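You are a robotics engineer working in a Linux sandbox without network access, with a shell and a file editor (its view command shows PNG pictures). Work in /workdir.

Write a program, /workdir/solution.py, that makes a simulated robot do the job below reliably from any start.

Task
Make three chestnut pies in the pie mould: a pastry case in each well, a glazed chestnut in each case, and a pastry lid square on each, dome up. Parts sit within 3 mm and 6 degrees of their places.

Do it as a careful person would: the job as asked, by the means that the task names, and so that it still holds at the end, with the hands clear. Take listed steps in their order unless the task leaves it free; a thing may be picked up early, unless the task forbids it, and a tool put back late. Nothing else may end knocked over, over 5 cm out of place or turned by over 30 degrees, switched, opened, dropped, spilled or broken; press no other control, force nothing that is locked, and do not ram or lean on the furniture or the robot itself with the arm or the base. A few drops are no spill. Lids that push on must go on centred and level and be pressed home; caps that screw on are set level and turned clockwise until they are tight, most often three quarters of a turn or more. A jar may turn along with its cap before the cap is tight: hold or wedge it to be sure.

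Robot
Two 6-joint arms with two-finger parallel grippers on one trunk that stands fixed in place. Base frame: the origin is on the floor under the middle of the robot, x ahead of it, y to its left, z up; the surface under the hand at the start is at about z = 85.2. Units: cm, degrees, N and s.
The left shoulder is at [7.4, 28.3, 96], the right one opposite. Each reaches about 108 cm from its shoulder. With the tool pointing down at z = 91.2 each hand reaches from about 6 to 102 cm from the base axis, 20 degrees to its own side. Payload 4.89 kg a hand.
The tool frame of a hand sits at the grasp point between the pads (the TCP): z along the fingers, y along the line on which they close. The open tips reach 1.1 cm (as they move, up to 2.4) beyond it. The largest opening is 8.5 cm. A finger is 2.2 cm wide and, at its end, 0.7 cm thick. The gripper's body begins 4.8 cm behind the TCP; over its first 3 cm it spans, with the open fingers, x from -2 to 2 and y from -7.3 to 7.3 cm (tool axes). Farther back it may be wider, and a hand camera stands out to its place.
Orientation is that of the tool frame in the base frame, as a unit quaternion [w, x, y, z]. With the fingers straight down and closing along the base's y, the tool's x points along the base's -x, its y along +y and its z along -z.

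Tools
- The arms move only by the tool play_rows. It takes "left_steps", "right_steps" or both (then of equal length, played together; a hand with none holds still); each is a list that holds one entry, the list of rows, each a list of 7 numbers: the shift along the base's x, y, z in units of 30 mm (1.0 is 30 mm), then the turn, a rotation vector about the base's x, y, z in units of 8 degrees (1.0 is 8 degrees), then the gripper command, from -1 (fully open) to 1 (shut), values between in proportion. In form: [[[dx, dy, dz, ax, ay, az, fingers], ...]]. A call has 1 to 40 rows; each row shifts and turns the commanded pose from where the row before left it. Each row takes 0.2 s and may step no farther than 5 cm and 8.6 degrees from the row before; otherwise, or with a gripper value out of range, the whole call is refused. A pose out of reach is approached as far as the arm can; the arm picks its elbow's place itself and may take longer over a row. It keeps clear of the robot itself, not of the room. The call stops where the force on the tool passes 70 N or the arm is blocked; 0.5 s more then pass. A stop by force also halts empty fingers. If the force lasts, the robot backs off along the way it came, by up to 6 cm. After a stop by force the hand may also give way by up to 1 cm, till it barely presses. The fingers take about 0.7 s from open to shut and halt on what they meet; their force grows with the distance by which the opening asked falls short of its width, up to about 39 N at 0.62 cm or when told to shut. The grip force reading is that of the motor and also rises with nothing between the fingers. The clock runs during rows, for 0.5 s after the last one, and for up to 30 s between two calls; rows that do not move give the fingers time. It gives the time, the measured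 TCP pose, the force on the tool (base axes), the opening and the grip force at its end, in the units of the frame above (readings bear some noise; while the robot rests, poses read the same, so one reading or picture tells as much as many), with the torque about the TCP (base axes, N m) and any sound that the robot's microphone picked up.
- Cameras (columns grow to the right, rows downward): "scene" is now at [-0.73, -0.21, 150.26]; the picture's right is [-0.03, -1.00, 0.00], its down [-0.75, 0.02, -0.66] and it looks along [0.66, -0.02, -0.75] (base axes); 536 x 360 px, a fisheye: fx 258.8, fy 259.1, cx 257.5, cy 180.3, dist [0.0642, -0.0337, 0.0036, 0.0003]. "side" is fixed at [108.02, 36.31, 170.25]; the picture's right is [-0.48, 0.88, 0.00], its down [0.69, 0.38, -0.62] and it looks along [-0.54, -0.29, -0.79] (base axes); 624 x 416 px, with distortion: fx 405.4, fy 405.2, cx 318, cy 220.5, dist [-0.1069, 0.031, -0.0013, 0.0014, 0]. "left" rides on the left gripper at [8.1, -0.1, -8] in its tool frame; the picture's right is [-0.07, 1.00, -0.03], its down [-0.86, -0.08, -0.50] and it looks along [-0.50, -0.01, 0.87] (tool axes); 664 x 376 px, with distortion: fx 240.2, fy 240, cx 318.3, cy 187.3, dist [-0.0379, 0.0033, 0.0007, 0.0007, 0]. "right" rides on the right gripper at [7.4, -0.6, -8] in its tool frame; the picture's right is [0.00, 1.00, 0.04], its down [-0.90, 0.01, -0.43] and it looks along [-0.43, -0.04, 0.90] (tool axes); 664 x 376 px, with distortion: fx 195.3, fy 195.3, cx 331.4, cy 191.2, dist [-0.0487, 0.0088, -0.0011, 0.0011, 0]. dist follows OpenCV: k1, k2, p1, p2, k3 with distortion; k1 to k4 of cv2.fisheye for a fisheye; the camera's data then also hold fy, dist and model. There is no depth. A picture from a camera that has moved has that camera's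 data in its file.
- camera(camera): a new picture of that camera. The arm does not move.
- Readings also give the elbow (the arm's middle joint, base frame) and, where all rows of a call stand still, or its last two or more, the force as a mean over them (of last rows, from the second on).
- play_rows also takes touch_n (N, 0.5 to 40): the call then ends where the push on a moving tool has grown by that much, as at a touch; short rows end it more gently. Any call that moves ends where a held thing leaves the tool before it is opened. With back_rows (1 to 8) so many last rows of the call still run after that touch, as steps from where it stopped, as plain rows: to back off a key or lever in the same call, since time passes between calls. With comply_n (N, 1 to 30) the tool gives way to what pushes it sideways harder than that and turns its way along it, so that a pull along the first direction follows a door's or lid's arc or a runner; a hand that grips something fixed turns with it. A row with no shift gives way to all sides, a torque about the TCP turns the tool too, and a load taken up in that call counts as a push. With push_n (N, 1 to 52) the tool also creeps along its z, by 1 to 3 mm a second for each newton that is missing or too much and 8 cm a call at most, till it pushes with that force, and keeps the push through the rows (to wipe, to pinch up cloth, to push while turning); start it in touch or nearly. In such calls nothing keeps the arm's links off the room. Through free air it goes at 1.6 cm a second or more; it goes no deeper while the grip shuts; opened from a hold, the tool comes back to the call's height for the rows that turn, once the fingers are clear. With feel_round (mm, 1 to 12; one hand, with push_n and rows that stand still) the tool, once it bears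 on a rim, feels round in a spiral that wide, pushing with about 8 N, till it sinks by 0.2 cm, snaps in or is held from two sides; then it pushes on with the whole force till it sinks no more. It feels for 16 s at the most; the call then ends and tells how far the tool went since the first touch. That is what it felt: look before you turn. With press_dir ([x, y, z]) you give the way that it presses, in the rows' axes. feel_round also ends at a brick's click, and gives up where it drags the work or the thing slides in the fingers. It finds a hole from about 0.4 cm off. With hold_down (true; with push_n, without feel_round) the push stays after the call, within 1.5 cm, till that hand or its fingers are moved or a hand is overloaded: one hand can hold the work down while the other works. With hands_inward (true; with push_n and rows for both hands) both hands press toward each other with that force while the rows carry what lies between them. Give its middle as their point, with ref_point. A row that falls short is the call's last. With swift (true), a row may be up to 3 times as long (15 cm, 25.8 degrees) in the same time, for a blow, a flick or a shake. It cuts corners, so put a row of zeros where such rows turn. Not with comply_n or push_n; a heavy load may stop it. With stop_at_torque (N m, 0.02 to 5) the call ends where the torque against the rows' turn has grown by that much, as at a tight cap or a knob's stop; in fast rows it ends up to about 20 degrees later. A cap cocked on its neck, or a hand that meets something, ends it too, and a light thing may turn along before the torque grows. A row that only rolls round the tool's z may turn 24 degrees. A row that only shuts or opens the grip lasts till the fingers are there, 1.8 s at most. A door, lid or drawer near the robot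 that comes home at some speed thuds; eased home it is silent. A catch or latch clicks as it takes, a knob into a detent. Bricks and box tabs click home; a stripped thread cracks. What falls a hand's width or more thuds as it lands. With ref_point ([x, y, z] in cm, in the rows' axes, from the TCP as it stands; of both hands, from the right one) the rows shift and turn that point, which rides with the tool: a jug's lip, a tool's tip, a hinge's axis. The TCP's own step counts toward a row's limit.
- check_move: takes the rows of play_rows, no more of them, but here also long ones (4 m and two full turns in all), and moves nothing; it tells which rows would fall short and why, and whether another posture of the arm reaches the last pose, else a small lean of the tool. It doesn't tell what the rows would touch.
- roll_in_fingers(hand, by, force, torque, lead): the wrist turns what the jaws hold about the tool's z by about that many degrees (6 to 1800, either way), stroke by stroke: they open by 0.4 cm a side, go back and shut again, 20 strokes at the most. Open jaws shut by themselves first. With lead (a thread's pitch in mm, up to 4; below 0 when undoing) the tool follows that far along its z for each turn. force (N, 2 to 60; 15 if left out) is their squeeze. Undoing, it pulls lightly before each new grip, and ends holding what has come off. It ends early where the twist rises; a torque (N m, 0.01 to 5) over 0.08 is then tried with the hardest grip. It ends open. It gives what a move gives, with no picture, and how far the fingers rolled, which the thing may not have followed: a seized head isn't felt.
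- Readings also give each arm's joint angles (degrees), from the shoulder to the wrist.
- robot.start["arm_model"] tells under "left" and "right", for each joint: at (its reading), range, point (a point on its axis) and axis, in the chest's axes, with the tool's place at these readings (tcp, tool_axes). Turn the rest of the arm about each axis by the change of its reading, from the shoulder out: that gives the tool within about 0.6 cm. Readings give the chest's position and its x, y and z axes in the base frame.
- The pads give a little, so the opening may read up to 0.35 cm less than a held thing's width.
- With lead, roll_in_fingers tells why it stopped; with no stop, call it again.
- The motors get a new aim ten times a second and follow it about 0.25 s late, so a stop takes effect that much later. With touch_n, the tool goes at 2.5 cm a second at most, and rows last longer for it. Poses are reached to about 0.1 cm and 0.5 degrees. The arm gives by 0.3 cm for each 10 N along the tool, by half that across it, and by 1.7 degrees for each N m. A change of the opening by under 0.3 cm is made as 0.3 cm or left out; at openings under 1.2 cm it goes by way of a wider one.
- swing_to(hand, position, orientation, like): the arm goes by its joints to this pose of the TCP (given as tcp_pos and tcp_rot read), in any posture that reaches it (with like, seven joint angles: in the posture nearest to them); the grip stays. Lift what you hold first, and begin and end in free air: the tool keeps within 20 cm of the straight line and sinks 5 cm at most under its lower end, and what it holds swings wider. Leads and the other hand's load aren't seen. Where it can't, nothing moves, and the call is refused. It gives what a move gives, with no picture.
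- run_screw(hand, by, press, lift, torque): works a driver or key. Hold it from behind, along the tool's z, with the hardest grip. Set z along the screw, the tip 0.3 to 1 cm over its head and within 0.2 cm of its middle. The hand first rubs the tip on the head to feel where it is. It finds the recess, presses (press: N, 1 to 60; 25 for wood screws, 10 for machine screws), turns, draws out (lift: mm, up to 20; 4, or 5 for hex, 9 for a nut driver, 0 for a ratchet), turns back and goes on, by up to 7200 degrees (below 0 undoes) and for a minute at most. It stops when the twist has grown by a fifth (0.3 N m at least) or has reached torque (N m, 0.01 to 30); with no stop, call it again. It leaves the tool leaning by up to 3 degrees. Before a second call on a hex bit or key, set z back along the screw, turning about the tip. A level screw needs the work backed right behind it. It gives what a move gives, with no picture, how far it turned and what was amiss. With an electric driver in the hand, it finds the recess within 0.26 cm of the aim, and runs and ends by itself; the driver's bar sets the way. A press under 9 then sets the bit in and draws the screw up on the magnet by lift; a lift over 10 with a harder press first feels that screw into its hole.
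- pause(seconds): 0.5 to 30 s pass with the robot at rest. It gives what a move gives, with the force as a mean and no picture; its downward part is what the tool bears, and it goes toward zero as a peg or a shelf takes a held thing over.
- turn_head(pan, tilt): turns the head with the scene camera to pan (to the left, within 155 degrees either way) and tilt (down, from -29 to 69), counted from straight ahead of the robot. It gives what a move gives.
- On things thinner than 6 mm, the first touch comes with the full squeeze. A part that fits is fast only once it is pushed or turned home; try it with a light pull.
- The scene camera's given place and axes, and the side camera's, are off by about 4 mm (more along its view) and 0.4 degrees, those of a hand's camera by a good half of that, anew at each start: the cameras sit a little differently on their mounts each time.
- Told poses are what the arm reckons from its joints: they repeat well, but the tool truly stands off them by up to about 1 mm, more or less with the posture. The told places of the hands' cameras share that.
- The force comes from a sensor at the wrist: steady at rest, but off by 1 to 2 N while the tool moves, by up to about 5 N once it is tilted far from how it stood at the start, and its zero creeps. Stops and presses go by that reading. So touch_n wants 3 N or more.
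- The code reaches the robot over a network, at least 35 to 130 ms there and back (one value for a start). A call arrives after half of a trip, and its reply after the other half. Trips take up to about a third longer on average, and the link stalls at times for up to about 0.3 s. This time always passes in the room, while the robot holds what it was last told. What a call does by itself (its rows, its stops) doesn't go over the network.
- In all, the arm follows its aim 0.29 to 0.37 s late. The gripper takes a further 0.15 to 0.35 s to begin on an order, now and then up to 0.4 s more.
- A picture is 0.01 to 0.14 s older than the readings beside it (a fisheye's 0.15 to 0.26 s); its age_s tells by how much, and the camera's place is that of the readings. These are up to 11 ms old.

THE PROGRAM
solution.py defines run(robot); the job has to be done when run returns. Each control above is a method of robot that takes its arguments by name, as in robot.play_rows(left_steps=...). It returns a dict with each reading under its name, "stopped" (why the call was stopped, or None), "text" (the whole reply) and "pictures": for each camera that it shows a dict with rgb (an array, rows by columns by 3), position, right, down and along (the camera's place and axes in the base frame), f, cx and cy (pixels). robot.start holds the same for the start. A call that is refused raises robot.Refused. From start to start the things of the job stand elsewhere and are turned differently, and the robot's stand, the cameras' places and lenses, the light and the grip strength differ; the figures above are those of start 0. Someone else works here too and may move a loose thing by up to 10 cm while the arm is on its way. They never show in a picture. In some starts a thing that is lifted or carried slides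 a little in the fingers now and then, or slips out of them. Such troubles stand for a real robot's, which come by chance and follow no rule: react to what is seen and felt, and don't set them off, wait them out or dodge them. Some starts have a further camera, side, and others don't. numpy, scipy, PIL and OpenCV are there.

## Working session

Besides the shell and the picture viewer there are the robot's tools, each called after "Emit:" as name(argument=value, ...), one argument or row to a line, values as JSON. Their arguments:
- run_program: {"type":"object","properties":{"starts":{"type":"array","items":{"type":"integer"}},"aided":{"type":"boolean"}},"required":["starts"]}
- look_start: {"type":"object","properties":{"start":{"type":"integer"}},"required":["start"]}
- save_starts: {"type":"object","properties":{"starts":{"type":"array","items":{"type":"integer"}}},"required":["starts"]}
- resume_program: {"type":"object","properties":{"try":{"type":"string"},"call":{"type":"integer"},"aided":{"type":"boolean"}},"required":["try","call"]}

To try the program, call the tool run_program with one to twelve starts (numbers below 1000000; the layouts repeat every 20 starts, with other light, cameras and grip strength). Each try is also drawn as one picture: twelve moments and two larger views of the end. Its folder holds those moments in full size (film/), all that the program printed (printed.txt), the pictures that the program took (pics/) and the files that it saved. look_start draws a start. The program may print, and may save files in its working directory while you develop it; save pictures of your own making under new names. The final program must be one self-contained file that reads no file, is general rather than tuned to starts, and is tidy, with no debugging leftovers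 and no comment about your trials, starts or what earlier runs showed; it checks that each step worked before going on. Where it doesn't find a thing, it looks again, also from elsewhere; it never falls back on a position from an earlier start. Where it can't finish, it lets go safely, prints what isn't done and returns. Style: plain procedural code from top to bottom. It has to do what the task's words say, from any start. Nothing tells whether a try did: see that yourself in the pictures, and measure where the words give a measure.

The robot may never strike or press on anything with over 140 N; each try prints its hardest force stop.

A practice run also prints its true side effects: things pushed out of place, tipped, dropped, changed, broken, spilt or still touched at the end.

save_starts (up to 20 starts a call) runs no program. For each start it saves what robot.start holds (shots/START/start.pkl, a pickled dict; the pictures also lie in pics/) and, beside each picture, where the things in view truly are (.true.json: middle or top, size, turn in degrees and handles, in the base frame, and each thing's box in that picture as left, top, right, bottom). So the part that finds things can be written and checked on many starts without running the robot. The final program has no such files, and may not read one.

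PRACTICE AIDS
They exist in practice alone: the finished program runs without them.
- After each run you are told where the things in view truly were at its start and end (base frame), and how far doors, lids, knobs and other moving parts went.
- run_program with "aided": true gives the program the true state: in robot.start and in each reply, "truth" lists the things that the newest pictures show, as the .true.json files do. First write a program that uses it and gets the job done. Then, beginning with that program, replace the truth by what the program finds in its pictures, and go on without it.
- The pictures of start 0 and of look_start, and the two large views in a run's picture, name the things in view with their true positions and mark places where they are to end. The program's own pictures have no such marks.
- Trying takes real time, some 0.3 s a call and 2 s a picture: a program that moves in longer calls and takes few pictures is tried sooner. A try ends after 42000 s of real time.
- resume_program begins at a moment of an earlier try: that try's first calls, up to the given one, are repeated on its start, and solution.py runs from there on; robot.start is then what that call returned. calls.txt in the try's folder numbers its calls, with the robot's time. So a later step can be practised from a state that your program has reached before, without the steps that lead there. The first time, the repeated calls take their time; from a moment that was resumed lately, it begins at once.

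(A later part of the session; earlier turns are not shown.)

```bash
cd /workdir; wc dev/main.py dev/dbg.py; cat dev/main.py | sed -n 1,420p
```

```text
  983  5865 44533 dev/main.py
   78   723  5659 dev/dbg.py
 1061  6588 50192 total
"""Make three chestnut pies in the pie mould: the cases, then the chestnuts, then the lids.

Poses are 4 x 4 matrices in the base frame (cm, degrees); a thing's origin is the middle of its
underside. Things are spotted by colour and measured by fitting their shape to the picture's edges.
"""
from types import SimpleNamespace as Record

import cv2
import numpy as np
from numpy.linalg import inv, norm
from scipy.ndimage import convolve1d
from scipy.spatial.transform import Rotation


# ---------------------------------------------------------------- geometry

def frame(shift=(0, 0, 0), turn=(0, 0, 0)):
    pose = np.eye(4)
    pose[:3, :3] = Rotation.from_rotvec(turn, degrees=True).as_matrix()
    pose[:3, 3] = shift
    return pose


def spin(yaw):
    return frame(turn=(0, 0, yaw))


def raised(pose, by):
    return frame((0, 0, by)) @ pose


def turn_of(pose):
    return Rotation.from_matrix(pose[:3, :3]).as_rotvec(degrees=True)


def yaw_of(pose):
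    return np.degrees(np.arctan2(pose[1, 0] - pose[0, 1], pose[0, 0] + pose[1, 1]))


def tilt_of(pose):
    return np.degrees(np.arccos(np.clip(pose[2, 2], -1, 1)))


def levelled(pose):
    return frame(pose[:3, 3]) @ spin(yaw_of(pose))


def apart(a, b):
    """Distance between two poses as seen from above."""
    return norm(a[:2, 3] - b[:2, 3])


def wrap(angle, period=360):
    return (angle + period / 2) % period - period / 2


def placed(pose, points):
    return np.asarray(points, float) @ pose[:3, :3].T + pose[:3, 3]


def moved(pose, shape):
    return [(placed(pose, points), tint) for points, tint in shape]


def ring(half_x, half_y, corner, z):
    """Points round a level rectangle with rounded corners."""
    angle = np.radians(np.arange(4)[:, None] * 90 + np.linspace(0, 90, 7))
    x = np.array([[1], [-1], [-1], [1]]) * (half_x - corner) + corner * np.cos(angle)
    y = np.array([[1], [1], [-1], [-1]]) * (half_y - corner) + corner * np.sin(angle)
    return np.c_[x.ravel(), y.ravel(), np.full(x.size, z)]


def squares(*levels):
    """A body of rounded squares, each given as half width, corner radius and height."""
    return np.vstack([ring(half, half, corner, z) for half, corner, z in levels])


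SLICES = -1.39, -1.27, -.96, -.52, .01, .59, 1.09, 1.41


def skin(places, angles):
    """Points on a chestnut, at these places along y (toward its tip) and at these angles round y."""
    angle, y = np.meshgrid(np.radians(angles), places)
    half = np.interp(y, SLICES, (.61, 1.02, 1.36, 1.5, 1.46, 1.19, .8, .33))
    rise = np.sin(angle) * np.where(angle < np.pi, .85, .79)
    return np.dstack([half * np.cos(angle), y, np.maximum(0, .81 + half * rise)])


# ---------------------------------------------------------------- the things and the robot

# A shape is a list of convex bodies, each with the tint that sets it off from what is around it.
# The first is the thing's outline, the others are marks within it.
DARK, WARM, RED, PALE, ANY = range(5)
WELL_PITCH, MOULD_TOP, CASE_HEIGHT = 8.2, 2.2, 2.9
RIM = (2.79, .84, 2.4), (2.8, .84, 2.81), (2.71, .74, CASE_HEIGHT)
MOUTH = squares((2.25, .64, CASE_HEIGHT)), DARK
SLIT = (.63, -.1, 1.8), (1.51, -.1, 1.62), (1.51, .1, 1.62), (.63, .1, 1.8)
SLITS = [(placed(spin(yaw), SLIT), DARK) for yaw in (45, 135, 225, 315)]
LID = squares((2.67, .9, 0), (2.82, .9, .32), (2.8, .8, .64), (1.45, .8, 1.42), (.65, .5, 1.78))
CROWN, CROWN_RADIUS = (-.08, -.29, 1.55), .91
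SHAPES = {
    'mould': [(ring(12.47, 4.29, .8, MOULD_TOP), ANY)],
    'well': [(squares((2.71, .81, MOULD_TOP)), DARK)],
    'dish': [(squares((6.9, 6.89, 1.7)), ANY)],
    'case': [(squares((2.04, .58, 0), *RIM), WARM), MOUTH],
    'seated case': [(squares((2.64, .6, 1.8), *RIM), PALE), MOUTH],
    'lid': [(LID, WARM), *SLITS, (squares((2.15, .7, 0))[::-1], DARK)],
    'seated lid': [(LID, PALE), *SLITS],
    'chestnut': [(np.vstack(skin(SLICES, range(0, 360, 15))), RED)],
}

# wide, shut: the openings for going round a part and for holding it; grip: the fingertips' height
# on it. Over the counter: seat and carry, of its underside; floor, the lowest for the fingertips.
# patch: how clearly its colour must stand out; yaws: the turns from which fits set out.
PARTS = {
    'case': Record(width=5.6, wide=6.6, shut=5.0, grip=1.9, seat=.4, carry=5, floor=2.3,
                   patch=.5, yaws=(0, 30, 60)),
    'chestnut': Record(width=2.9, wide=3.6, shut=2.65, grip=.6, seat=.8, carry=4.8, floor=2.75,
                       patch=.58, yaws=range(0, 360, 45)),
    'lid': Record(width=5.6, wide=6.6, shut=5.0, grip=.15, seat=3.3, carry=5.9, floor=3.38,
                  patch=.5, yaws=(0, 30, 60)),
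}
GOOD, FAIR, TOLERANCE = .17, .23, .3
COUNTER_GUESS = 85.2

SIDE = {'left': 1, 'right': -1}
DOWN = np.diag([-1.0, 1, -1, 1])
OPEN, REACH, OUT_OF_REACH = 8.5, 81, 1000
QUARTERS = (0, 90, 180, 270)
LEANS = range(-25, 26, 5)


def tip(gap):
    """How far the fingertips reach beyond the TCP at this opening."""
    return np.sqrt(5.75 ** 2 - (gap / 2 - .55) ** 2) - 3.27


def fingertips(tool, gap):
    return placed(tool, [(x, side * (gap / 2 + y), tip(gap))
                         for side in (-1, 1) for x in (-1.1, 0, 1.1) for y in (0, .7)])


def posture(hand, tool):
    """The arm's stretch, the wrist's angle and the direction in which the arm points."""
    wrist = tool[:3, 3] - 24.2 * tool[:3, 2] - (6, 42 * SIDE[hand], 96)
    heading = np.arctan2(wrist[1], wrist[0]) + SIDE[hand] * np.arcsin(min(1, 13.4 / norm(wrist[:2])))
    outward = np.array([np.cos(heading), np.sin(heading), 0])
    link = np.cross(tool[:3, 2], (-outward[1], outward[0], 0))
    wrist -= 10 * link / norm(link)
    return np.hypot(wrist @ outward, wrist[2]), wrap(yaw_of(tool @ DOWN) - np.degrees(heading)), outward


def effort(hand, tool):
    stretch, twist, _ = posture(hand, raised(tool, 3.5))
    barred = stretch > REACH or abs(twist) > 140 or abs(yaw_of(tool @ DOWN)) > 165
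    return OUT_OF_REACH * barred + .3 * max(0, stretch - 72) + abs(twist) / 100


# ---------------------------------------------------------------- pictures

def project(shot, points):
    seen = placed(inv(shot.eye), points)
    x, y = (seen[..., axis] / np.maximum(seen[..., 2], 1e-3) for axis in (0, 1))
    lens, k, r2 = shot.lens, shot.lens['dist'], x * x + y * y
    if lens.get('model') == 'fisheye':
        r = np.sqrt(r2) + 1e-9
        gain = np.arctan(r) * np.polyval([*k[3::-1], 1], np.arctan(r) ** 2) / r
        u, v = x * gain, y * gain
    else:
        gain = np.polyval([k[4], k[1], k[0], 1], np.minimum(r2, 6))
        u = x * gain + (r2 < 6) * (2 * k[2] * x * y + k[3] * (r2 + 2 * x * x))
        v = y * gain + (r2 < 6) * (2 * k[3] * x * y + k[2] * (r2 + 2 * y * y))
    return np.stack([lens['f'] * u + lens['cx'], lens['fy'] * v + lens['cy']], -1).astype(np.float32)


def sample(image, pixels):
    return cv2.remap(image, pixels.astype(np.float32), None, cv2.INTER_LINEAR)


def hide(shot, points):
    """Leave what lies behind this convex body out of all measurements."""
    pixels = np.clip(project(shot, points), -3000, 3000).round().astype(np.int32)
    cv2.fillConvexPoly(shot.free, cv2.convexHull(pixels), 0)


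def hide_gripper(shot, tool, gap):
    pad = 1.25, [(-.12, .12), (.85, .12), (1.55, -.6), (1.55, -4.4), (-.12, -4.4)]
    links = 2.1, [(.3, -3.8), (2.4, -3.6), (4, -6), (3, -9), (-2.5, -9)]
    for side in (-1, 1):
        for half, corners in (pad, links):
            hide(shot, placed(tool, [(x, side * (gap / 2 + y), tip(gap) + z)
                                     for x in (-half, half) for y, z in corners]))
    hide(shot, placed(tool, np.vstack([ring(2.2, 5, 1, -4.8), ring(3.9, 4.5, 3, -7.8)])))


def develop(picture):
    """A map for each tint, counted from the bright counter's colour."""
    eye = np.eye(4)
    eye[:3] = np.transpose([picture[key] for key in ('right', 'down', 'along', 'position')])
    rgb = cv2.GaussianBlur(np.asarray(picture['rgb'], np.float32), (0, 0), .6)
    maps = np.log(rgb + 12) @ np.float32([[-1, -1, -1], [3, 0, -3], [3, -4, 1], [3.2, .2, -2.8]]).T / 3
    unclipped = maps[rgb.max(2) < 245]
    maps -= np.median(unclipped[unclipped[:, DARK] <= np.percentile(unclipped[:, DARK], 30)], 0)
    return Record(eye=eye, lens=picture, rgb=rgb, maps=cv2.split(maps), free=np.ones(rgb.shape[:2], np.float32))


# ---------------------------------------------------------------- measuring

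WIDE = (1, .8, .6, .45, .3, .22, .16, .16)
NARROW = WIDE[3:]


def edges(shot, body, tint, window):
    """For points round the body's outline, find the picture's edge within window cm across it."""
    rim = cv2.convexHull(project(shot, body), returnPoints=False)[:, 0]
    loop = body[np.r_[rim, rim[0]]]
    run = np.r_[0, np.cumsum(norm(np.diff(project(shot, loop), axis=0), axis=1))]
    length = norm(np.diff(loop, axis=0), axis=1).sum()
    stations = np.linspace(0, run[-1], int(np.clip(6 * length, 4, 30 + 1.8 * length)), endpoint=False)
    points = np.transpose([np.interp(stations, run, column) for column in loop.T])
    pixels = project(shot, points)
    along = np.roll(pixels, -1, 0) - np.roll(pixels, 1, 0)
    normal = along[:, ::-1] * (1, -1) / (norm(along, axis=1)[:, None] + 1e-9)
    normal *= np.sign(np.sum(normal * (pixels - pixels.mean(0))))
    slope = np.sum((project(shot, points[:, None] + .05 * np.eye(3)) - pixels[:, None]) * normal[:, None], 2) / .05

    span = np.clip(window * norm(slope, axis=1), 1.6, 24)
    steps = np.arange(-int(2 * span.max()) - 4, int(2 * span.max()) + 5) / 2
    lines = pixels[:, None] + steps[:, None] * normal[:, None]
    free = sample(shot.free, lines) > .99
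    colour, tinted = (convolve1d(sample(image, lines), (.25, .5, .25), 0, mode='wrap')
                      for image in (shot.rgb, shot.maps[DARK if tint == ANY else tint]))
    drop = (tinted[:, 1:-5] - tinted[:, 5:-1]) * (free[:, 1:-5] & free[:, 5:-1]) / .08
    if tint == ANY:
        drop = abs(drop)

    # The tint tells which edge is meant; the plain colours, which blur evenly, tell where it lies.
    change = colour[:, :-4] - colour[:, 4:]
    steep = norm(change - .85 * (tint in (WARM, RED, PALE)) * change.mean(2, keepdims=True), axis=2)
    before, here, after, steps = steep[:, :-2], steep[:, 1:-1], steep[:, 2:], steps[3:-3]
    offside = (steps / span[:, None]) ** 2
    merit = np.sqrt(np.clip(drop, 0, 4)) * (here >= before) * (here > after) * (1 - offside / 1.5) * (offside < 1)
    pick = np.arange(len(points)), merit.argmax(1)
    miss = steps[pick[1]] + np.clip((after - before)[pick] / (4 * (2 * here - before - after)[pick] + 1e-9), -.25, .25)
    weight = np.clip(1.5 * drop[pick] - .3, 0, 1) * (merit[pick] > 0) * np.clip(1 - (miss / span) ** 2, 0, 1) ** 2
    return Record(points=points, slope=slope, miss=miss, weight=weight, seen=free[:, free.shape[1] // 2 + 3])


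def faces(shot, mark):
    """Whether a flat mark is turned toward the camera."""
    normal = np.cross(mark[len(mark) // 4] - mark[0], mark[len(mark) // 2] - mark[0])
    view = shot.eye[:3, 3] - mark.mean(0)
    return normal @ view > .4 * norm(normal) * norm(view)


def fit(shots, shape, guess, slack, windows=WIDE):
    """Move the shape from the guess onto the edges in the shots.

    slack tells how far it is likely to shift along and turn about its own axes; six more numbers
    let the camera shift and turn on its mount as well. outer and inner are the shares of the
    outline and of the marks that found an edge, seen is the share of the outline in view.
    """
    slack = np.asarray(slack) + 1e-4
    change, pose, eyes = np.zeros(len(slack)), guess, [shot.eye for shot in shots]
    for window in windows:
        stiffness, pull = np.diag(slack ** -2), -change / slack ** 2
        tally = np.zeros((len(shape), 3))
        for shot in shots:
            movers = [(1, pose), (-1, shot.eye)][:len(slack) // 6]
            for index, (body, tint) in enumerate(moved(pose, shape)):
                if tint == DARK and not faces(shot, body):
                    continue
                edge = edges(shot, body, tint, window)
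                effect = np.hstack([sign * lever @ mover[:3, :3] for sign, mover in movers for lever in
                                    (edge.slope, np.radians(np.cross(edge.points - mover[:3, 3], edge.slope)))])
                weight = edge.weight / (12 * window) ** 2
                stiffness += effect.T @ (effect * weight[:, None])
                pull += effect.T @ (edge.miss * weight)
                tally[index] += edge.weight[edge.seen].sum(), edge.seen.sum(), len(edge.seen)
        change += np.linalg.solve(stiffness, pull)
        pose = guess @ frame(change[:3], change[3:6])
        mount = frame(change[6:9], change[9:]) if len(slack) > 6 else np.eye(4)
        for shot, eye in zip(shots, eyes):
            shot.eye = eye @ mount
    outline, marks = tally[0], tally[1:].sum(0)
    outer = outline[0] / max(1, outline[1])
    inner = marks[0] / marks[1] if marks[1] else outer * (marks[2] == 0)
    return Record(pose=pose, mount=mount, outer=outer, inner=inner, seen=outline[1] / outline[2])


def quality(found):
    return found.outer + found.inner


def sure(found):
    return found.outer > .45 and found.inner > .6 and found.seen > .6


def grain(shot, chestnut):
    """How clearly the stripes run toward the tip, if a chestnut lies so; its outline hardly tells."""
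    points = placed(chestnut, skin(np.linspace(-.9, .9, 19), range(0, 181, 3)))
    outward, view = points - placed(chestnut, (0, -.3, .6)), shot.eye[:3, 3] - points
    pixels = project(shot, points)
    facing = np.sum(outward * view, 2) > .55 * norm(outward, axis=2) * norm(view, axis=2)
    stripes = np.sign(convolve1d(sample(shot.maps[DARK], pixels), (1, 1, -4, 1, 1)))
    stripes *= facing & (sample(shot.free, pixels) > .99)
    return np.sum(stripes.sum(0) ** 2 / np.maximum(1, abs(stripes).sum(0))) / max(1, abs(stripes).sum())


def best_fit(shot, kind, shape, guess, slack):
    """Fit a part whose turn is unknown."""
    return max((fit([shot], shape, guess @ spin(yaw), slack) for yaw in PARTS[kind].yaws),
               key=lambda found: quality(found) + (2 * grain(shot, found.pose) if kind == 'chestnut' else 0))


# ---------------------------------------------------------------- spotting

CELL = .25


def top_view(shot, middle, radius, z):
    """The picture's maps laid out on the level plane at height z."""
    steps = np.arange(-radius, radius + CELL / 2, CELL)
    grid = np.stack(np.broadcast_arrays(middle[0] + steps, middle[1] + steps[:, None], z), -1)
    pixels = project(shot, grid)
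    return grid, [sample(layer * shot.free, pixels) for layer in shot.maps]


def band_mean(image, inner, outer):
    steps = np.arange(-round(outer / CELL), round(outer / CELL) + 1) * CELL
    distance = np.hypot(steps, steps[:, None])
    kernel = ((distance >= inner) & (distance <= outer)).astype(np.float32)
    return cv2.filter2D(image, -1, kernel / kernel.sum())


def peaks(score, least, spacing, most):
    tops = np.argwhere((score >= cv2.dilate(score, np.ones((5, 5)))) & (score > least))
    found = []
    for cell in tops[np.argsort(-score[tuple(tops.T)])][:200]:
        if all(norm(cell - other) * CELL > spacing for other in found):
            found.append(tuple(cell))
    return found[:most]


def spot_parts(shot, kind, around, radius, slack):
    """Fit the part to each patch of its colour and size near a pose; the best fit comes first."""
    part, shape, middle = PARTS[kind], SHAPES[kind], around[:3, 3]
    body, tint = shape[0]
    grid, maps = top_view(shot, middle, radius + 6, middle[2] + body[:, 2].mean())
    mask = np.clip((maps[tint] - .09) / .08, 0, 1)
    score = band_mean(mask, 0, .43 * part.width) - band_mean(mask, .62 * part.width, .88 * part.width)
    score[norm(grid[..., :2] - middle[:2], axis=2) > radius] = 0
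    found = [best_fit(shot, kind, shape, frame([*grid[cell][:2], middle[2]]), slack)
             for cell in peaks(score, part.patch, part.width / 2, 12)]
    return sorted(found, key=quality, reverse=True)


def spot_mould(shot, shape, around, radius, slack):
    """Find three dark or pastry-coloured wells in a row and fit the mould to them."""
    middle = around[:3, 3]
    grid, maps = top_view(shot, middle, radius + 13, middle[2] + MOULD_TOP)
    well = -1
    for layer in (maps[DARK], 2 * maps[WARM]):
        border = band_mean(layer, 3.3, 4)
        unevenness = np.sqrt(abs(band_mean(layer ** 2, 3.3, 4) - border ** 2))
        well = np.maximum(well, band_mean(layer, 0, 2.2) - border - unevenness)
    yaws, rows = np.arange(0, 180, 4), []
    for yaw in yaws:
        shift = spin(yaw)[:2, 0] * WELL_PITCH / CELL
        rows.append(np.min([cv2.warpAffine(well, np.c_[np.eye(2), k * shift], well.shape) for k in (-1, 0, 1)], 0))
    rows = np.dstack(rows)
    found = [fit([shot], shape, frame([*grid[cell][:2], middle[2]]) @ spin(yaws[rows[cell].argmax()] + half), slack)
             for cell in peaks(rows.max(2), .05, 2, 4) for half in (0, 180)]
    return max((f for f in found if f.inner > .5 and quality(f) > 1.05), key=quality, default=None)


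def spot_dish(shot, chestnut, counter):
    """The middle of the dish that this chestnut lies in, if it lies in one."""
    grid, maps = top_view(shot, chestnut[:3, 3], 14, counter + 1.7)
    score = band_mean(np.minimum(np.hypot(*np.gradient(maps[DARK])), .06), 6.7, 7.05)
    score[norm(grid[..., :2] - chestnut[:2, 3], axis=2) > 5.8] = 0
    for cell in peaks(score, 0, 1, 3):
        found = fit([shot], SHAPES['dish'], frame([*grid[cell][:2], counter]), (1, 1, 0, 0, 0, 0), (.5, .4, .4))
        if found.outer > .5:
            return found.pose
    return None


# ---------------------------------------------------------------- moving

def reading(job, name):
    return job.readings[f'{job.hand}_{name}']


def tool(job):
    pose = frame(reading(job, 'tcp_pos'))
    pose[:3, :3] = Rotation.from_quat(np.roll(reading(job, 'tcp_rot'), -1)).as_matrix()
    return pose


def counter(job):
    return job.counters.get(job.hand, job.mould[2, 3])


def split(pose):
    """A tool pose as position, yaw and lean; the arm moves along straight lines in these."""
    yaw = yaw_of(pose @ DOWN)
    return np.r_[pose[:3, 3], yaw, turn_of(pose @ DOWN @ spin(-yaw))]


def join(values):
    return frame(values[:3], values[4:]) @ spin(values[3]) @ DOWN


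def play(job, steps, **options):
    """Play steps (shift and turn) with the working hand; gives the reason for a stop, or None."""
    rows = [[*map(float, step / np.repeat((3, 8), 3)), 1 - 2 * float(job.gap) / OPEN] for step in steps]
    for first in range(0, len(rows), 40):
        reply = job.robot.play_rows(**{job.hand + '_steps': [rows[first:first + 40]]}, **options)
        job.readings.update(reply)
```

```bash
cd /workdir; sed -n 420,983p dev/main.py
```

```text
        job.readings.update(reply)
        if reply['stopped']:
            job.aim = tool(job)
            if 'left the tool' in reply['stopped']:
                job.left_at = job.aim
            return reply['stopped']
    return None


def grip(job, gap):
    """Set the opening and wait until the fingers are at rest; on soft pastry they may spring back once."""
    job.gap, before = gap, np.inf
    for _ in range(10):
        stop = play(job, np.zeros((1, 6)))
        if not stop and abs(reading(job, 'finger_gap') - before) < .05:
            return
        before = reading(job, 'finger_gap')


def move(job, goal, pace=4, feel=False):
    """Ease to the goal at up to pace cm a row; with feel, a touch ends the move. Gives the distance left."""
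    for _ in range(3):
        start, way = split(job.aim), split(goal) - split(job.aim)
        count = int(1 + 1.55 * max(norm(way[:3]) / pace, (abs(way[3]) + norm(way[4:])) / 8.2))
        path = [job.aim]
        for t in np.arange(1, count + 1) / count:
            pose = join(start + way * (3 * t ** 2 - 2 * t ** 3))
            stretch, _, outward = posture(job.hand, pose)
            pose[:3, 3] -= 1.1 * max(0, stretch - REACH) * outward
            path.append(pose)
        steps = [np.r_[(b - a)[:3, 3], turn_of(b @ inv(a))] for a, b in zip(path, path[1:])]
        stop = play(job, steps, **({'touch_n': 4} if feel else {}))
        if not stop:
            job.aim = join(.7 * split(path[-1]) + .3 * split(tool(job)))
        if not stop or 'left the tool' not in stop:
            break
    if stop and not feel:
        raise RuntimeError(stop)
    return norm((tool(job) - goal)[:3, 3])


def above(job, pose, height=8.5):
    """The pose, raised to this height over the counter if it is lower."""
    return raised(pose, max(0, counter(job) + height - pose[2, 3]))


def travel(job, goal, gap=None):
    """Go to the goal by way of a height that is clear of everything, setting the opening up there."""
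    if above(job, job.aim)[2, 3] > job.aim[2, 3] + .2:
        move(job, above(job, job.aim), pace=2)
    job.gap = gap or job.gap
    move(job, above(job, goal))
    if goal[2, 3] < above(job, goal)[2, 3]:
        move(job, goal, pace=2)


def park(job):
    if not job.parked:
        move(job, above(job, job.aim, 20))
        travel(job, frame((40, 58 * SIDE[job.hand], counter(job) + 31)) @ DOWN, OPEN)
        job.parked = True


def use(job, hand):
    """Work with this hand from now on, the other one being out of the way."""
    if hand != job.hand:
        park(job)
        job.hand = hand
        job.aim, job.gap = tool(job), OPEN
    job.parked = False


# ---------------------------------------------------------------- planning

def seat(job, well, kind=None, follow=.5):
    """Where a part belongs; one that goes in or on a case follows that share of the case's offset."""
    place = np.array([WELL_PITCH * (well - 1), 0, PARTS[kind].seat if kind else 0])
    if kind in ('chestnut', 'lid'):
        place[:2] += follow * (job.wells[well]['case'][:2, 3] - place[:2])
    return job.mould @ frame(place)


def misfit(job, kind, well, pose):
    """How far a part is off the middle of its well or of its case; 6 degrees count as 0.3 cm."""
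    turn = 0 if kind == 'chestnut' else abs(wrap(yaw_of(pose) - yaw_of(job.mould), 90))
    return max(turn / 20, *(apart(pose, seat(job, well, kind, follow)) for follow in (0, 1)))


def open_wells(job, kind):
    return [well for well, content in enumerate(job.wells) if len(content) == list(PARTS).index(kind)]


def over_mould(job, pose):
    return (abs((inv(job.mould) @ pose)[:2, 3]) < (13, 4.8)).all()


def hand_on(height, gap, lean):
    """The tool in a thing's frame, with the fingertips at this height, leaning about their closing line."""
    height = max(height, .12 + 1.1 * np.sin(np.radians(abs(lean))))
    return frame((0, 0, height), (0, lean, 0)) @ frame((0, 0, tip(gap))) @ DOWN


def easiest(job, places, height, gap):
    """The tool on one of these places, leaning as little as the arm's reach allows."""
    hands = [(place @ hand_on(height, gap, lean), abs(lean)) for place in places for lean in LEANS]
    return min(hands, key=lambda hand: effort(job.hand, hand[0]) + hand[1])[0]


def crowding(hand, gap, outlines):
    """How deep the open fingers would reach into other things (outline and top), a margin included."""
    backs = placed(hand, [(x, side * (gap / 2 + y), tip(gap) - z)
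                          for side in (-1, 1) for x in (-1.1, 0, 1.1) for y, z in ((.7, 0), (1.4, .7))]).tolist()
    return sum(max([0] + [cv2.pointPolygonTest(outline, (x, y), True) + .3 for x, y, z in backs if z < top])
               for outline, top in outlines)


def best_put(job, hand, kind, hold, wells):
    """Cost, well and quarter turn for setting a part down; from beside the mould the camera sees most."""
    return min((effort(hand, raised(seat(job, well), max(2, PARTS[kind].seat)) @ spin(yaw) @ hold)
                + (0 if yaw % 180 else 4), well, yaw) for well in wells for yaw in QUARTERS)


def plan(job, hand, kind, pose, wells, others=()):
    """The easiest way for this hand to take the part to one of the wells, shunning grips that failed."""
    part, options = PARTS[kind], []
    bodies = [*others, *(points for points, _ in moved(job.mould, mould_shape(job)))]
    outlines = [(cv2.convexHull(body[:, :2].astype(np.float32)), body[:, 2].max()) for body in bodies]
    for lean in LEANS:
        hold = hand_on(part.grip, part.shut, lean)
        put, well, _ = best_put(job, hand, kind, hold, wells)
        for yaw in range(0, 360, 15) if kind == 'chestnut' else QUARTERS:
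            take = pose @ spin(yaw) @ hold
            cost = put + effort(hand, take) + .8 * abs(lean) + 10 * abs(take[2, 1])
            cost += 25 * crowding(take, part.wide, outlines) + 12 * (kind == 'chestnut' and yaw % 180 != 90)
            cost += 15 * failures_of(job, take)
            options.append(Record(cost=cost, hand=hand, pose=pose, yaw=yaw, hold=hold, well=well))
    return min(options, key=lambda option: option.cost)


def failures_of(job, hand):
    return sum(apart(hand, failed) < 1.5 and abs(hand[:3, 1] @ failed[:3, 1]) > .93 for failed in job.failed_grips)


# ---------------------------------------------------------------- looking

def snap(job):
    shot = develop(job.robot.camera(camera=job.hand)['pictures'][job.hand])
    shot.eye = shot.eye @ job.mounts[job.hand]
    hide_gripper(shot, tool(job), reading(job, 'finger_gap'))
    return shot


def look(job, target, height, yaws=None, roll=0):
    """Take a picture from above the target, with the first of the yaws that needs the least lean."""
    outward = posture(job.hand, levelled(target) @ DOWN)[2]
    yaws = yaws or [np.degrees(np.arctan2(outward[1], outward[0])) + roll]
    views = [frame(target[:3, 3], lean * np.array([outward[1], -outward[0], 0])) @ spin(yaw)
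             @ frame((8 - .27 * height, 0, height - 8)) @ DOWN for lean in range(0, 44, 4) for yaw in yaws]
    view = next((view for view in views if effort(job.hand, view) < OUT_OF_REACH), views[-len(yaws)])
    travel(job, view, OPEN if job.taken_at is None else None)
    return snap(job)


def overviews(job):
    """Pictures of the whole workplace: from the head, then from one hand position after another."""
    park(job)
    yield develop(job.robot.camera(camera='scene')['pictures']['scene'])
    for x, y in ((40, 45), (70, 45), (70, 10), (40, 10), (40, -25), (70, -25)):
        use(job, 'left' if y > 0 else 'right')
        yield look(job, frame((x, y, counter(job))), 42)


def mould_shape(job, without=None):
    """The mould as it looks with what has been put into it."""
    shape = list(SHAPES['mould'])
    for well, content in enumerate(job.wells):
        if well == without:
            continue
        if 'lid' in content:
            (lid, _), *slits = moved(content['lid'], SHAPES['seated lid'])
            shape += [(np.vstack([lid, placed(content['case'], SHAPES['seated case'][0][0])]), PALE), *slits]
        elif 'case' in content:
            shape += moved(content['case'], SHAPES['seated case'])
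        else:
            shape += moved(inv(job.mould) @ seat(job, well), SHAPES['well'])
    return shape


def track_mould(job, shot, without=None):
    """Bring the mould's pose up to date; False if the shot doesn't show it where it was."""
    found = fit([shot], mould_shape(job, without), job.mould, (.3, .3, 0, 0, 0, .5), NARROW)
    there = quality(found) > 1.12 and apart(found.pose, job.mould) < .3
    if there:
        job.mould = found.pose
    return there


def follow_mould(job):
    """Find the mould near where it was; gives the shot that shows it."""
    for height, roll in ((28, 0), (38, 0), (38, -60), (38, 60)):
        shot = look(job, job.mould, height, roll=roll)
        found = spot_mould(shot, mould_shape(job), job.mould, 14, (2, 2, job.hand not in job.counters, 0, 0, 10))
        if found:
            same_way = abs(wrap(yaw_of(found.pose) - yaw_of(job.mould))) < 90
            job.mould = found.pose @ spin(0 if same_way else 180)
            return shot
    job.mould_seen = False
    raise RuntimeError('the mould is not where it was')


def find_mould(job):
    for shot in job.mould_search:
        found = spot_mould(shot, mould_shape(job), job.mould, 50, (2, 2, 1, 0, 0, 10))
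        if found:
            job.mould, job.mould_seen = found.pose, True
            return


def calibrate(job):
    """Learn how the hand's camera sits from views of the mould, and the counter's height by a touch on it."""
    shots = [follow_mould(job)]
    shots += [look(job, job.mould, height, roll=roll) for height, roll in ((22, -80), (17, 0), (22, 80))]
    found = fit(shots, mould_shape(job), job.mould, (2, 2, 1, 0, 0, 10, .3, .3, .3, .25, .25, .25))
    if any(quality(fit([shot], mould_shape(job), found.pose, np.zeros(6), [.16])) < 1.05 for shot in shots):
        raise RuntimeError('the views of the mould do not agree')
    job.mould, gap = found.pose, 6.8
    astride = easiest(job, [seat(job, well) @ spin(yaw) for well in range(3) for yaw in QUARTERS], MOULD_TOP, gap)
    travel(job, raised(astride, 3), gap)
    move(job, raised(astride, .7), pace=.5, feel=True)
    left = move(job, raised(astride, -1.1), pace=.1, feel=True)
    error = fingertips(tool(job), gap)[:, 2].min() - MOULD_TOP - job.mould[2, 3]
    if left < .25 or error > .8:
        raise RuntimeError('the fingers did not meet the mould where it was seen')
    job.mould = raised(job.mould, error)
    job.counters[job.hand] = job.mould[2, 3]
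    job.mounts[job.hand] = job.mounts[job.hand] @ found.mount @ inv(shots[2].eye) @ raised(shots[2].eye, error)


# ---------------------------------------------------------------- taking and placing

def loose_slack(kind):
    return (2, 2, .5, 0, 0, 40) if kind == 'chestnut' else (2, 2, .8, 10, 10, 40)


def settled(pose):
    return levelled(pose) if tilt_of(pose) < 3 else pose


def holding(job):
    if reading(job, 'finger_force') < .5:
        grip(job, job.gap)
    return reading(job, 'finger_force') >= .5


def close_on(job, kind, hand):
    """Go down round the part and take hold of it."""
    part = PARTS[kind]
    grip(job, part.wide)
    if move(job, hand @ frame((0, 0, -1.7)), pace=.7, feel=True) > .35 or move(job, hand, pace=.25, feel=True) > .35:
        job.failed_grips.append(hand)
        raise RuntimeError(f'the fingers met something on the way to a {kind}')
    grip(job, part.shut)
    if kind == 'chestnut' and reading(job, 'finger_force') < 4:
        grip(job, part.shut - .3)
    if not holding(job):
        job.failed_grips.append(hand)
        let_go(job, kind)
        raise RuntimeError(f'the fingers found no {kind}')


def let_go(job, kind):
    grip(job, PARTS[kind].wide)
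    job.taken_at = None
    move(job, job.aim @ frame((0, 0, -2.5)), pace=1)


def release_in_case(job):
    """Let the chestnut down with the little opening that the case's mouth leaves, else from over the rim."""
    grip(job, min(3.1, reading(job, 'finger_gap') + .25))
    grip(job, 2.7)
    if holding(job):
        move(job, raised(job.aim, .7), pace=.3)
        let_go(job, 'chestnut')
    job.taken_at = None


def put_back(job, kind):
    """Set the held part down where it was taken, or on whatever it meets there."""
    if job.taken_at is not None and holding(job):
        travel(job, above(job, job.taken_at, 9.5))
        move(job, job.taken_at, pace=.3, feel=True)
        job.left_at = job.aim
        let_go(job, kind)
    job.taken_at = None


def draw_inward(job, chestnut, dish):
    """Shift a chestnut away from the dish's wall, with the fingers closing along the wall."""
    part, outward = PARTS['chestnut'], (chestnut - dish)[:3, 3] * (1, 1, 0) / apart(chestnut, dish)
    along = frame(chestnut[:3, 3] - .5 * outward) @ spin(np.degrees(np.arctan2(outward[1], outward[0])))
    hand = easiest(job, [along, along @ spin(180)], part.grip + .1, part.shut)
    if failures_of(job, hand) > 1:
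        return False
    close_on(job, 'chestnut', hand)
    move(job, frame(-(apart(chestnut, dish) - 2.2) * outward + (0, 0, .1)) @ job.aim, pace=.5, feel=True)
    let_go(job, 'chestnut')
    return True


def pick(job, kind, way, shot):
    """Look again from just above the part and take it; False if it has to be looked for anew."""
    hand = way.pose @ spin(way.yaw) @ way.hold
    travel(job, above(job, raised(hand, 2.4), 6.6))
    close = snap(job)
    found = fit([shot, close], SHAPES[kind], way.pose, loose_slack(kind))
    if not sure(found) or not sure(fit([close], SHAPES[kind], found.pose, np.zeros(6), [.25])):
        return False
    hand = settled(found.pose) @ spin(way.yaw) @ way.hold
    dish = spot_dish(shot, found.pose, counter(job)) if kind == 'chestnut' else None
    if dish is not None and norm((fingertips(hand, PARTS[kind].wide) - dish[:3, 3])[:, :2], axis=1).max() > 5.8:
        if draw_inward(job, found.pose, dish):
            return False
    close_on(job, kind, hand)
    job.taken_at = job.left_at = hand
    return True


def in_hand(job, kind, way, shot):
    """The tool in the held part's frame, as the shot shows it; as it was planned if the shot is unclear."""
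    squeeze = 1 if kind == 'chestnut' else (reading(job, 'finger_gap') + .1) / PARTS[kind].width
    shape = moved(np.diag([1, squeeze, 1, 1]) @ spin(-way.yaw), SHAPES[kind])
    slack = (.4, .1, .25, 0, 0, 4) if kind == 'chestnut' else (.4, .1, .25, 2, 6, 2)
    guess = tool(job) @ inv(way.hold)
    found = max((fit([shot], shape, guess @ frame((x, 0, z)), slack, NARROW)
                 for x in (0, -.5, .5) for z in (0, -.4)), key=quality)
    hide(shot, placed(found.pose, 1.05 * shape[0][0]))
    return inv(found.pose) @ tool(job) if found.outer > .3 and found.inner > .5 else way.hold


def place(job, kind, way):
    """Carry the held part over its well, see how it hangs and set it in; False if it didn't get there."""
    part = PARTS[kind]
    for _ in range(3):
        move(job, above(job, raised(job.aim, 1), part.carry + way.hold[2, 3]), pace=1.5)
        cost, _, yaw = best_put(job, job.hand, kind, way.hold, [way.well])
        if cost >= OUT_OF_REACH or not holding(job):
            break
        move(job, raised(seat(job, way.well, kind), part.carry - part.seat) @ spin(yaw) @ way.hold, pace=3)
        if not holding(job):
            break
        shot = snap(job)
        hold = in_hand(job, kind, way, shot)
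        if not track_mould(job, shot):
            follow_mould(job)
            continue
        if kind == 'chestnut':
            hand = seat(job, way.well, kind, follow=1) @ spin(yaw) @ frame(((hold - way.hold)[0, 3], 0, 0)) @ way.hold
        else:
            hand = seat(job, way.well, kind) @ spin(yaw) @ hold
        gap = reading(job, 'finger_gap')
        hand = job.left_at = raised(hand, max(0, counter(job) + part.floor - fingertips(hand, gap)[:, 2].min()))
        if move(job, raised(hand, .9), pace=.4, feel=True) > .35 or move(job, hand, pace=.12, feel=True) > .35:
            continue
        if kind == 'chestnut':
            release_in_case(job)
        else:
            let_go(job, kind)
        return True
    put_back(job, kind)
    return False


# ---------------------------------------------------------------- checking and correcting

def bring_out_red(shot, case):
    """Count redness from the colour of this case, in a way that keeps its shaded inside dark."""
    pastry = np.median(sample(shot.rgb, project(shot, placed(case, [squares((2.5, .7, CASE_HEIGHT))])))[0], 0)
    shot.maps[RED][:] = 5 * (shot.rgb / pastry) @ (1, -1, 0)


def inspect(job, kind, well):
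    """Measure from above how the part lies in its well; None unless it lies flat at its seat's height."""
    yaws = sorted((wrap(yaw_of(job.mould) + yaw) for yaw in QUARTERS),
                  key=lambda yaw: abs(yaw - yaw_of(job.aim @ DOWN)) - 2 * abs(wrap(yaw - yaw_of(job.mould), 180)))
    for _ in range(2):
        shot = look(job, raised(seat(job, well), 3), 15, yaws)
        if track_mould(job, shot, without=well):
            break
        follow_mould(job)
    flat, shape = (1, 1, 0, 0, 0, 40), SHAPES.get('seated ' + kind, SHAPES[kind])
    if kind == 'chestnut':
        case = fit([shot], SHAPES['seated case'], job.mould @ job.wells[well]['case'], flat, NARROW)
        if sure(case):
            job.wells[well]['case'] = inv(job.mould) @ case.pose
        bring_out_red(shot, job.mould @ job.wells[well]['case'])
    found = best_fit(shot, kind, shape, seat(job, well, kind), flat)
    if kind == 'chestnut':
        redness = sample(shot.maps[RED], project(shot, placed(found.pose, skin(SLICES[2:-2], range(45, 136, 15)))))
        return found.pose if np.median(redness) > .2 else None
    free = fit([shot], shape, found.pose, (1, 1, .5, 8, 8, 20))
    lies_flat = abs(free.pose[2, 3] - found.pose[2, 3]) < .35 and tilt_of(free.pose) < 4.5
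    return found.pose if sure(free) and lies_flat else None


def adjust(job, kind, well, pose):
    """Take hold of a pastry that lies a little off and ease it to its place."""
    part, target = PARTS[kind], seat(job, well, kind)
    pose = frame(pose[:3, 3]) @ spin(yaw_of(target) + wrap(yaw_of(pose) - yaw_of(target), 90))
    hand = easiest(job, [pose @ spin(yaw) for yaw in QUARTERS], part.grip + .1 * (kind == 'case'), part.shut)
    travel(job, raised(hand, 2.4), part.wide)
    close_on(job, kind, hand)
    goal = target @ inv(pose) @ hand
    move(job, raised(goal, .3), pace=.2, feel=True)
    move(job, goal, pace=.12, feel=True)
    let_go(job, kind)


def nudge(job, well, chestnut, side, push):
    """Push the chestnut's crown in from one side with the back of a finger, the other being outside the case."""
    axes = frame((job.mould @ job.wells[well]['case'])[:3, 3]) @ spin(yaw_of(job.mould) + side)
    end = np.clip(placed(inv(axes) @ chestnut, CROWN)[0] + CROWN_RADIUS - push, .3, 1.4)
    gap, depth = max(1.4, 2.3 - end), CASE_HEIGHT - .95
    begin = easiest(job, [axes @ frame((2.1 + gap / 2, 0, 0)) @ spin(yaw) for yaw in (90, 270)], depth, gap)
    travel(job, raised(begin, 1.3), gap)
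    move(job, begin, pace=.12, feel=True)
    move(job, frame((end - 1.4) * axes[:3, 0]) @ begin, pace=.12, feel=True)
    move(job, raised(begin, 1.5), pace=.5)


def check(job, kind, well, limit=GOOD):
    """See how the part sits, correct it until it is at its place, and enter it as done."""
    pose, further = inspect(job, kind, well), dict.fromkeys(QUARTERS, 0)
    for attempt in range(9):
        if pose is None or misfit(job, kind, well, pose) < (limit if attempt < 5 else FAIR):
            break
        if kind == 'chestnut':
            side = round(np.degrees(np.arctan2(*(inv(seat(job, well, kind)) @ pose)[1::-1, 3])) / 90) * 90 % 360
            nudge(job, well, pose, side, offset(job, well, pose, side) + further[side])
            pose = inspect(job, kind, well)
            further[side] += 0 if pose is None else .7 * offset(job, well, pose, side)
        else:
            adjust(job, kind, well, pose)
            pose = inspect(job, kind, well)
    if pose is not None:
        job.wells[well][kind] = inv(job.mould) @ pose
    return pose is not None


def offset(job, well, chestnut, side):
    return (inv(seat(job, well, 'chestnut') @ spin(side)) @ chestnut)[0, 3]


# ---------------------------------------------------------------- the job

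def spot_at(job, kind, pose, likeness):
    """A place to look for a part, at the height at which one would lie there."""
    height = min(PARTS[kind].seat + .8, 3.3) if over_mould(job, pose) else .5
    return Record(pose=frame([*pose[:2, 3], counter(job) + height]) @ spin(yaw_of(pose)), likeness=likeness)


def sightings(job, kind):
    """Lists of places at which a loose part may lie: one for each overview, and the mould itself."""
    for count, shot in enumerate(overviews(job)):
        found = spot_parts(shot, kind, frame((58, 10, counter(job) + .5)), 58, (2, 2, 0, 0, 0, 40))
        spots = [spot_at(job, kind, f.pose, f.inner if kind == 'case' else f.outer - .2)
                 for f in found if f.outer > .33 and not over_mould(job, f.pose)]
        yield [spot for spot in spots if spot.likeness > .2]
        if count == 0:
            yield [spot_at(job, kind, seat(job, well), 1) for well in range(3)]


def bring(job, kind, spots):
    """Take a close look at the likeliest of the spots and bring a part from there to a well."""
    wells = open_wells(job, kind)
    best = max(spot.likeness for spot in spots)
    _, index, hand = min((plan(job, hand, kind, spot.pose, wells).cost + 5 * (hand != job.hand)
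                          + 5 * (hand not in job.counters), index, hand)
                         for index, spot in enumerate(spots) if spot.likeness > best - .15 for hand in SIDE)
    use(job, hand)
    if hand not in job.counters:
        calibrate(job)
    job.mould[2, 3] = counter(job)
    spot = spots.pop(index)
    shot = look(job, spot.pose, 21)
    near = [(name, settled(found.pose)) for name in PARTS
            for found in spot_parts(shot, name, spot.pose, 14, loose_slack(name)) if sure(found)]
    ways = []
    for name, pose in near:
        done = [job.mould @ content[kind] for content in job.wells if kind in content]
        if name == kind and all(norm((pose - other)[:3, 3]) > 1.2 for other in done):
            others = [placed(other, SHAPES[what][0][0]) for what, other in near if apart(other, pose) > 2]
            under = [well for well in wells if apart(pose, seat(job, well)) < 2]
            ways.append(plan(job, hand, kind, pose, under or wells, others))
    way = min(ways, key=lambda way: way.cost + .3 * apart(way.pose, spot.pose) - 100 * over_mould(job, way.pose),
              default=None)
    if way is None:
        return
    spots[:] = [other for other in spots if all(apart(other.pose, seen.pose) > 2.5 for seen in ways)]
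    spots += [spot_at(job, kind, seen.pose, 1) for seen in ways if seen is not way]
    job.left_at = way.pose
    done = apart(way.pose, seat(job, way.well)) < .9 and check(job, kind, way.well)
    if not done and way.cost < OUT_OF_REACH:
        done = pick(job, kind, way, shot) and place(job, kind, way) and check(job, kind, way.well)
    if done:
        job.left_at = None


def fill(job, kind, spots):
    """Give each well that is ready for it a part of this kind, looking at these spots first."""
    search, failures = sightings(job, kind), 0
    while open_wells(job, kind) and failures < 25:
        wanted, job.left_at = len(open_wells(job, kind)), None
        try:
            if not job.mould_seen:
                find_mould(job)
            while job.mould_seen and spots == []:
                spots = next(search, None)
            if not job.mould_seen or spots is None:
                return
            bring(job, kind, spots)
        except (RuntimeError, job.robot.Refused) as trouble:
            print('trying again:', trouble)
            put_back(job, kind)
        if job.left_at is not None:
            spots.append(spot_at(job, kind, job.left_at, 1 + over_mould(job, job.left_at)))
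        failures += 1
        if len(open_wells(job, kind)) < wanted:
            search, failures = sightings(job, kind), 0


def review(job, kind):
    """Check the parts of this kind once more; gives the spots of those that no longer sit right."""
    spots = []
    for well, content in enumerate(job.wells):
        if content.pop(kind, None) is not None:
            try:
                check(job, kind, well, FAIR)
            except (RuntimeError, job.robot.Refused) as trouble:
                print('trying again:', trouble)
            if kind not in content:
                spots.append(spot_at(job, kind, seat(job, well), 2))
    return spots


def run(robot):
    job = Record(robot=robot, readings=dict(robot.start), hand=None, parked=True, gap=OPEN, aim=None,
                 taken_at=None, left_at=None, failed_grips=[], mounts={hand: np.eye(4) for hand in SIDE},
                 counters={}, mould=frame((60, 10, COUNTER_GUESS)), mould_seen=False, wells=[{}, {}, {}])
    job.mould_search = overviews(job)
    try:
        use(job, 'right')
        use(job, 'left')
        for kind in PARTS:
            fill(job, kind, [])
            fill(job, kind, review(job, kind))
        park(job)
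    except (RuntimeError, robot.Refused) as trouble:
        print('giving up:', trouble)
    for well, content in enumerate(job.wells):
        for kind in PARTS:
            if kind not in content:
                print(f'not done: no {kind} at its place in well {well + 1}')
            elif misfit(job, kind, well, job.mould @ content[kind]) > TOLERANCE:
                print(f'not done: the {kind} in well {well + 1} is off its place')
```

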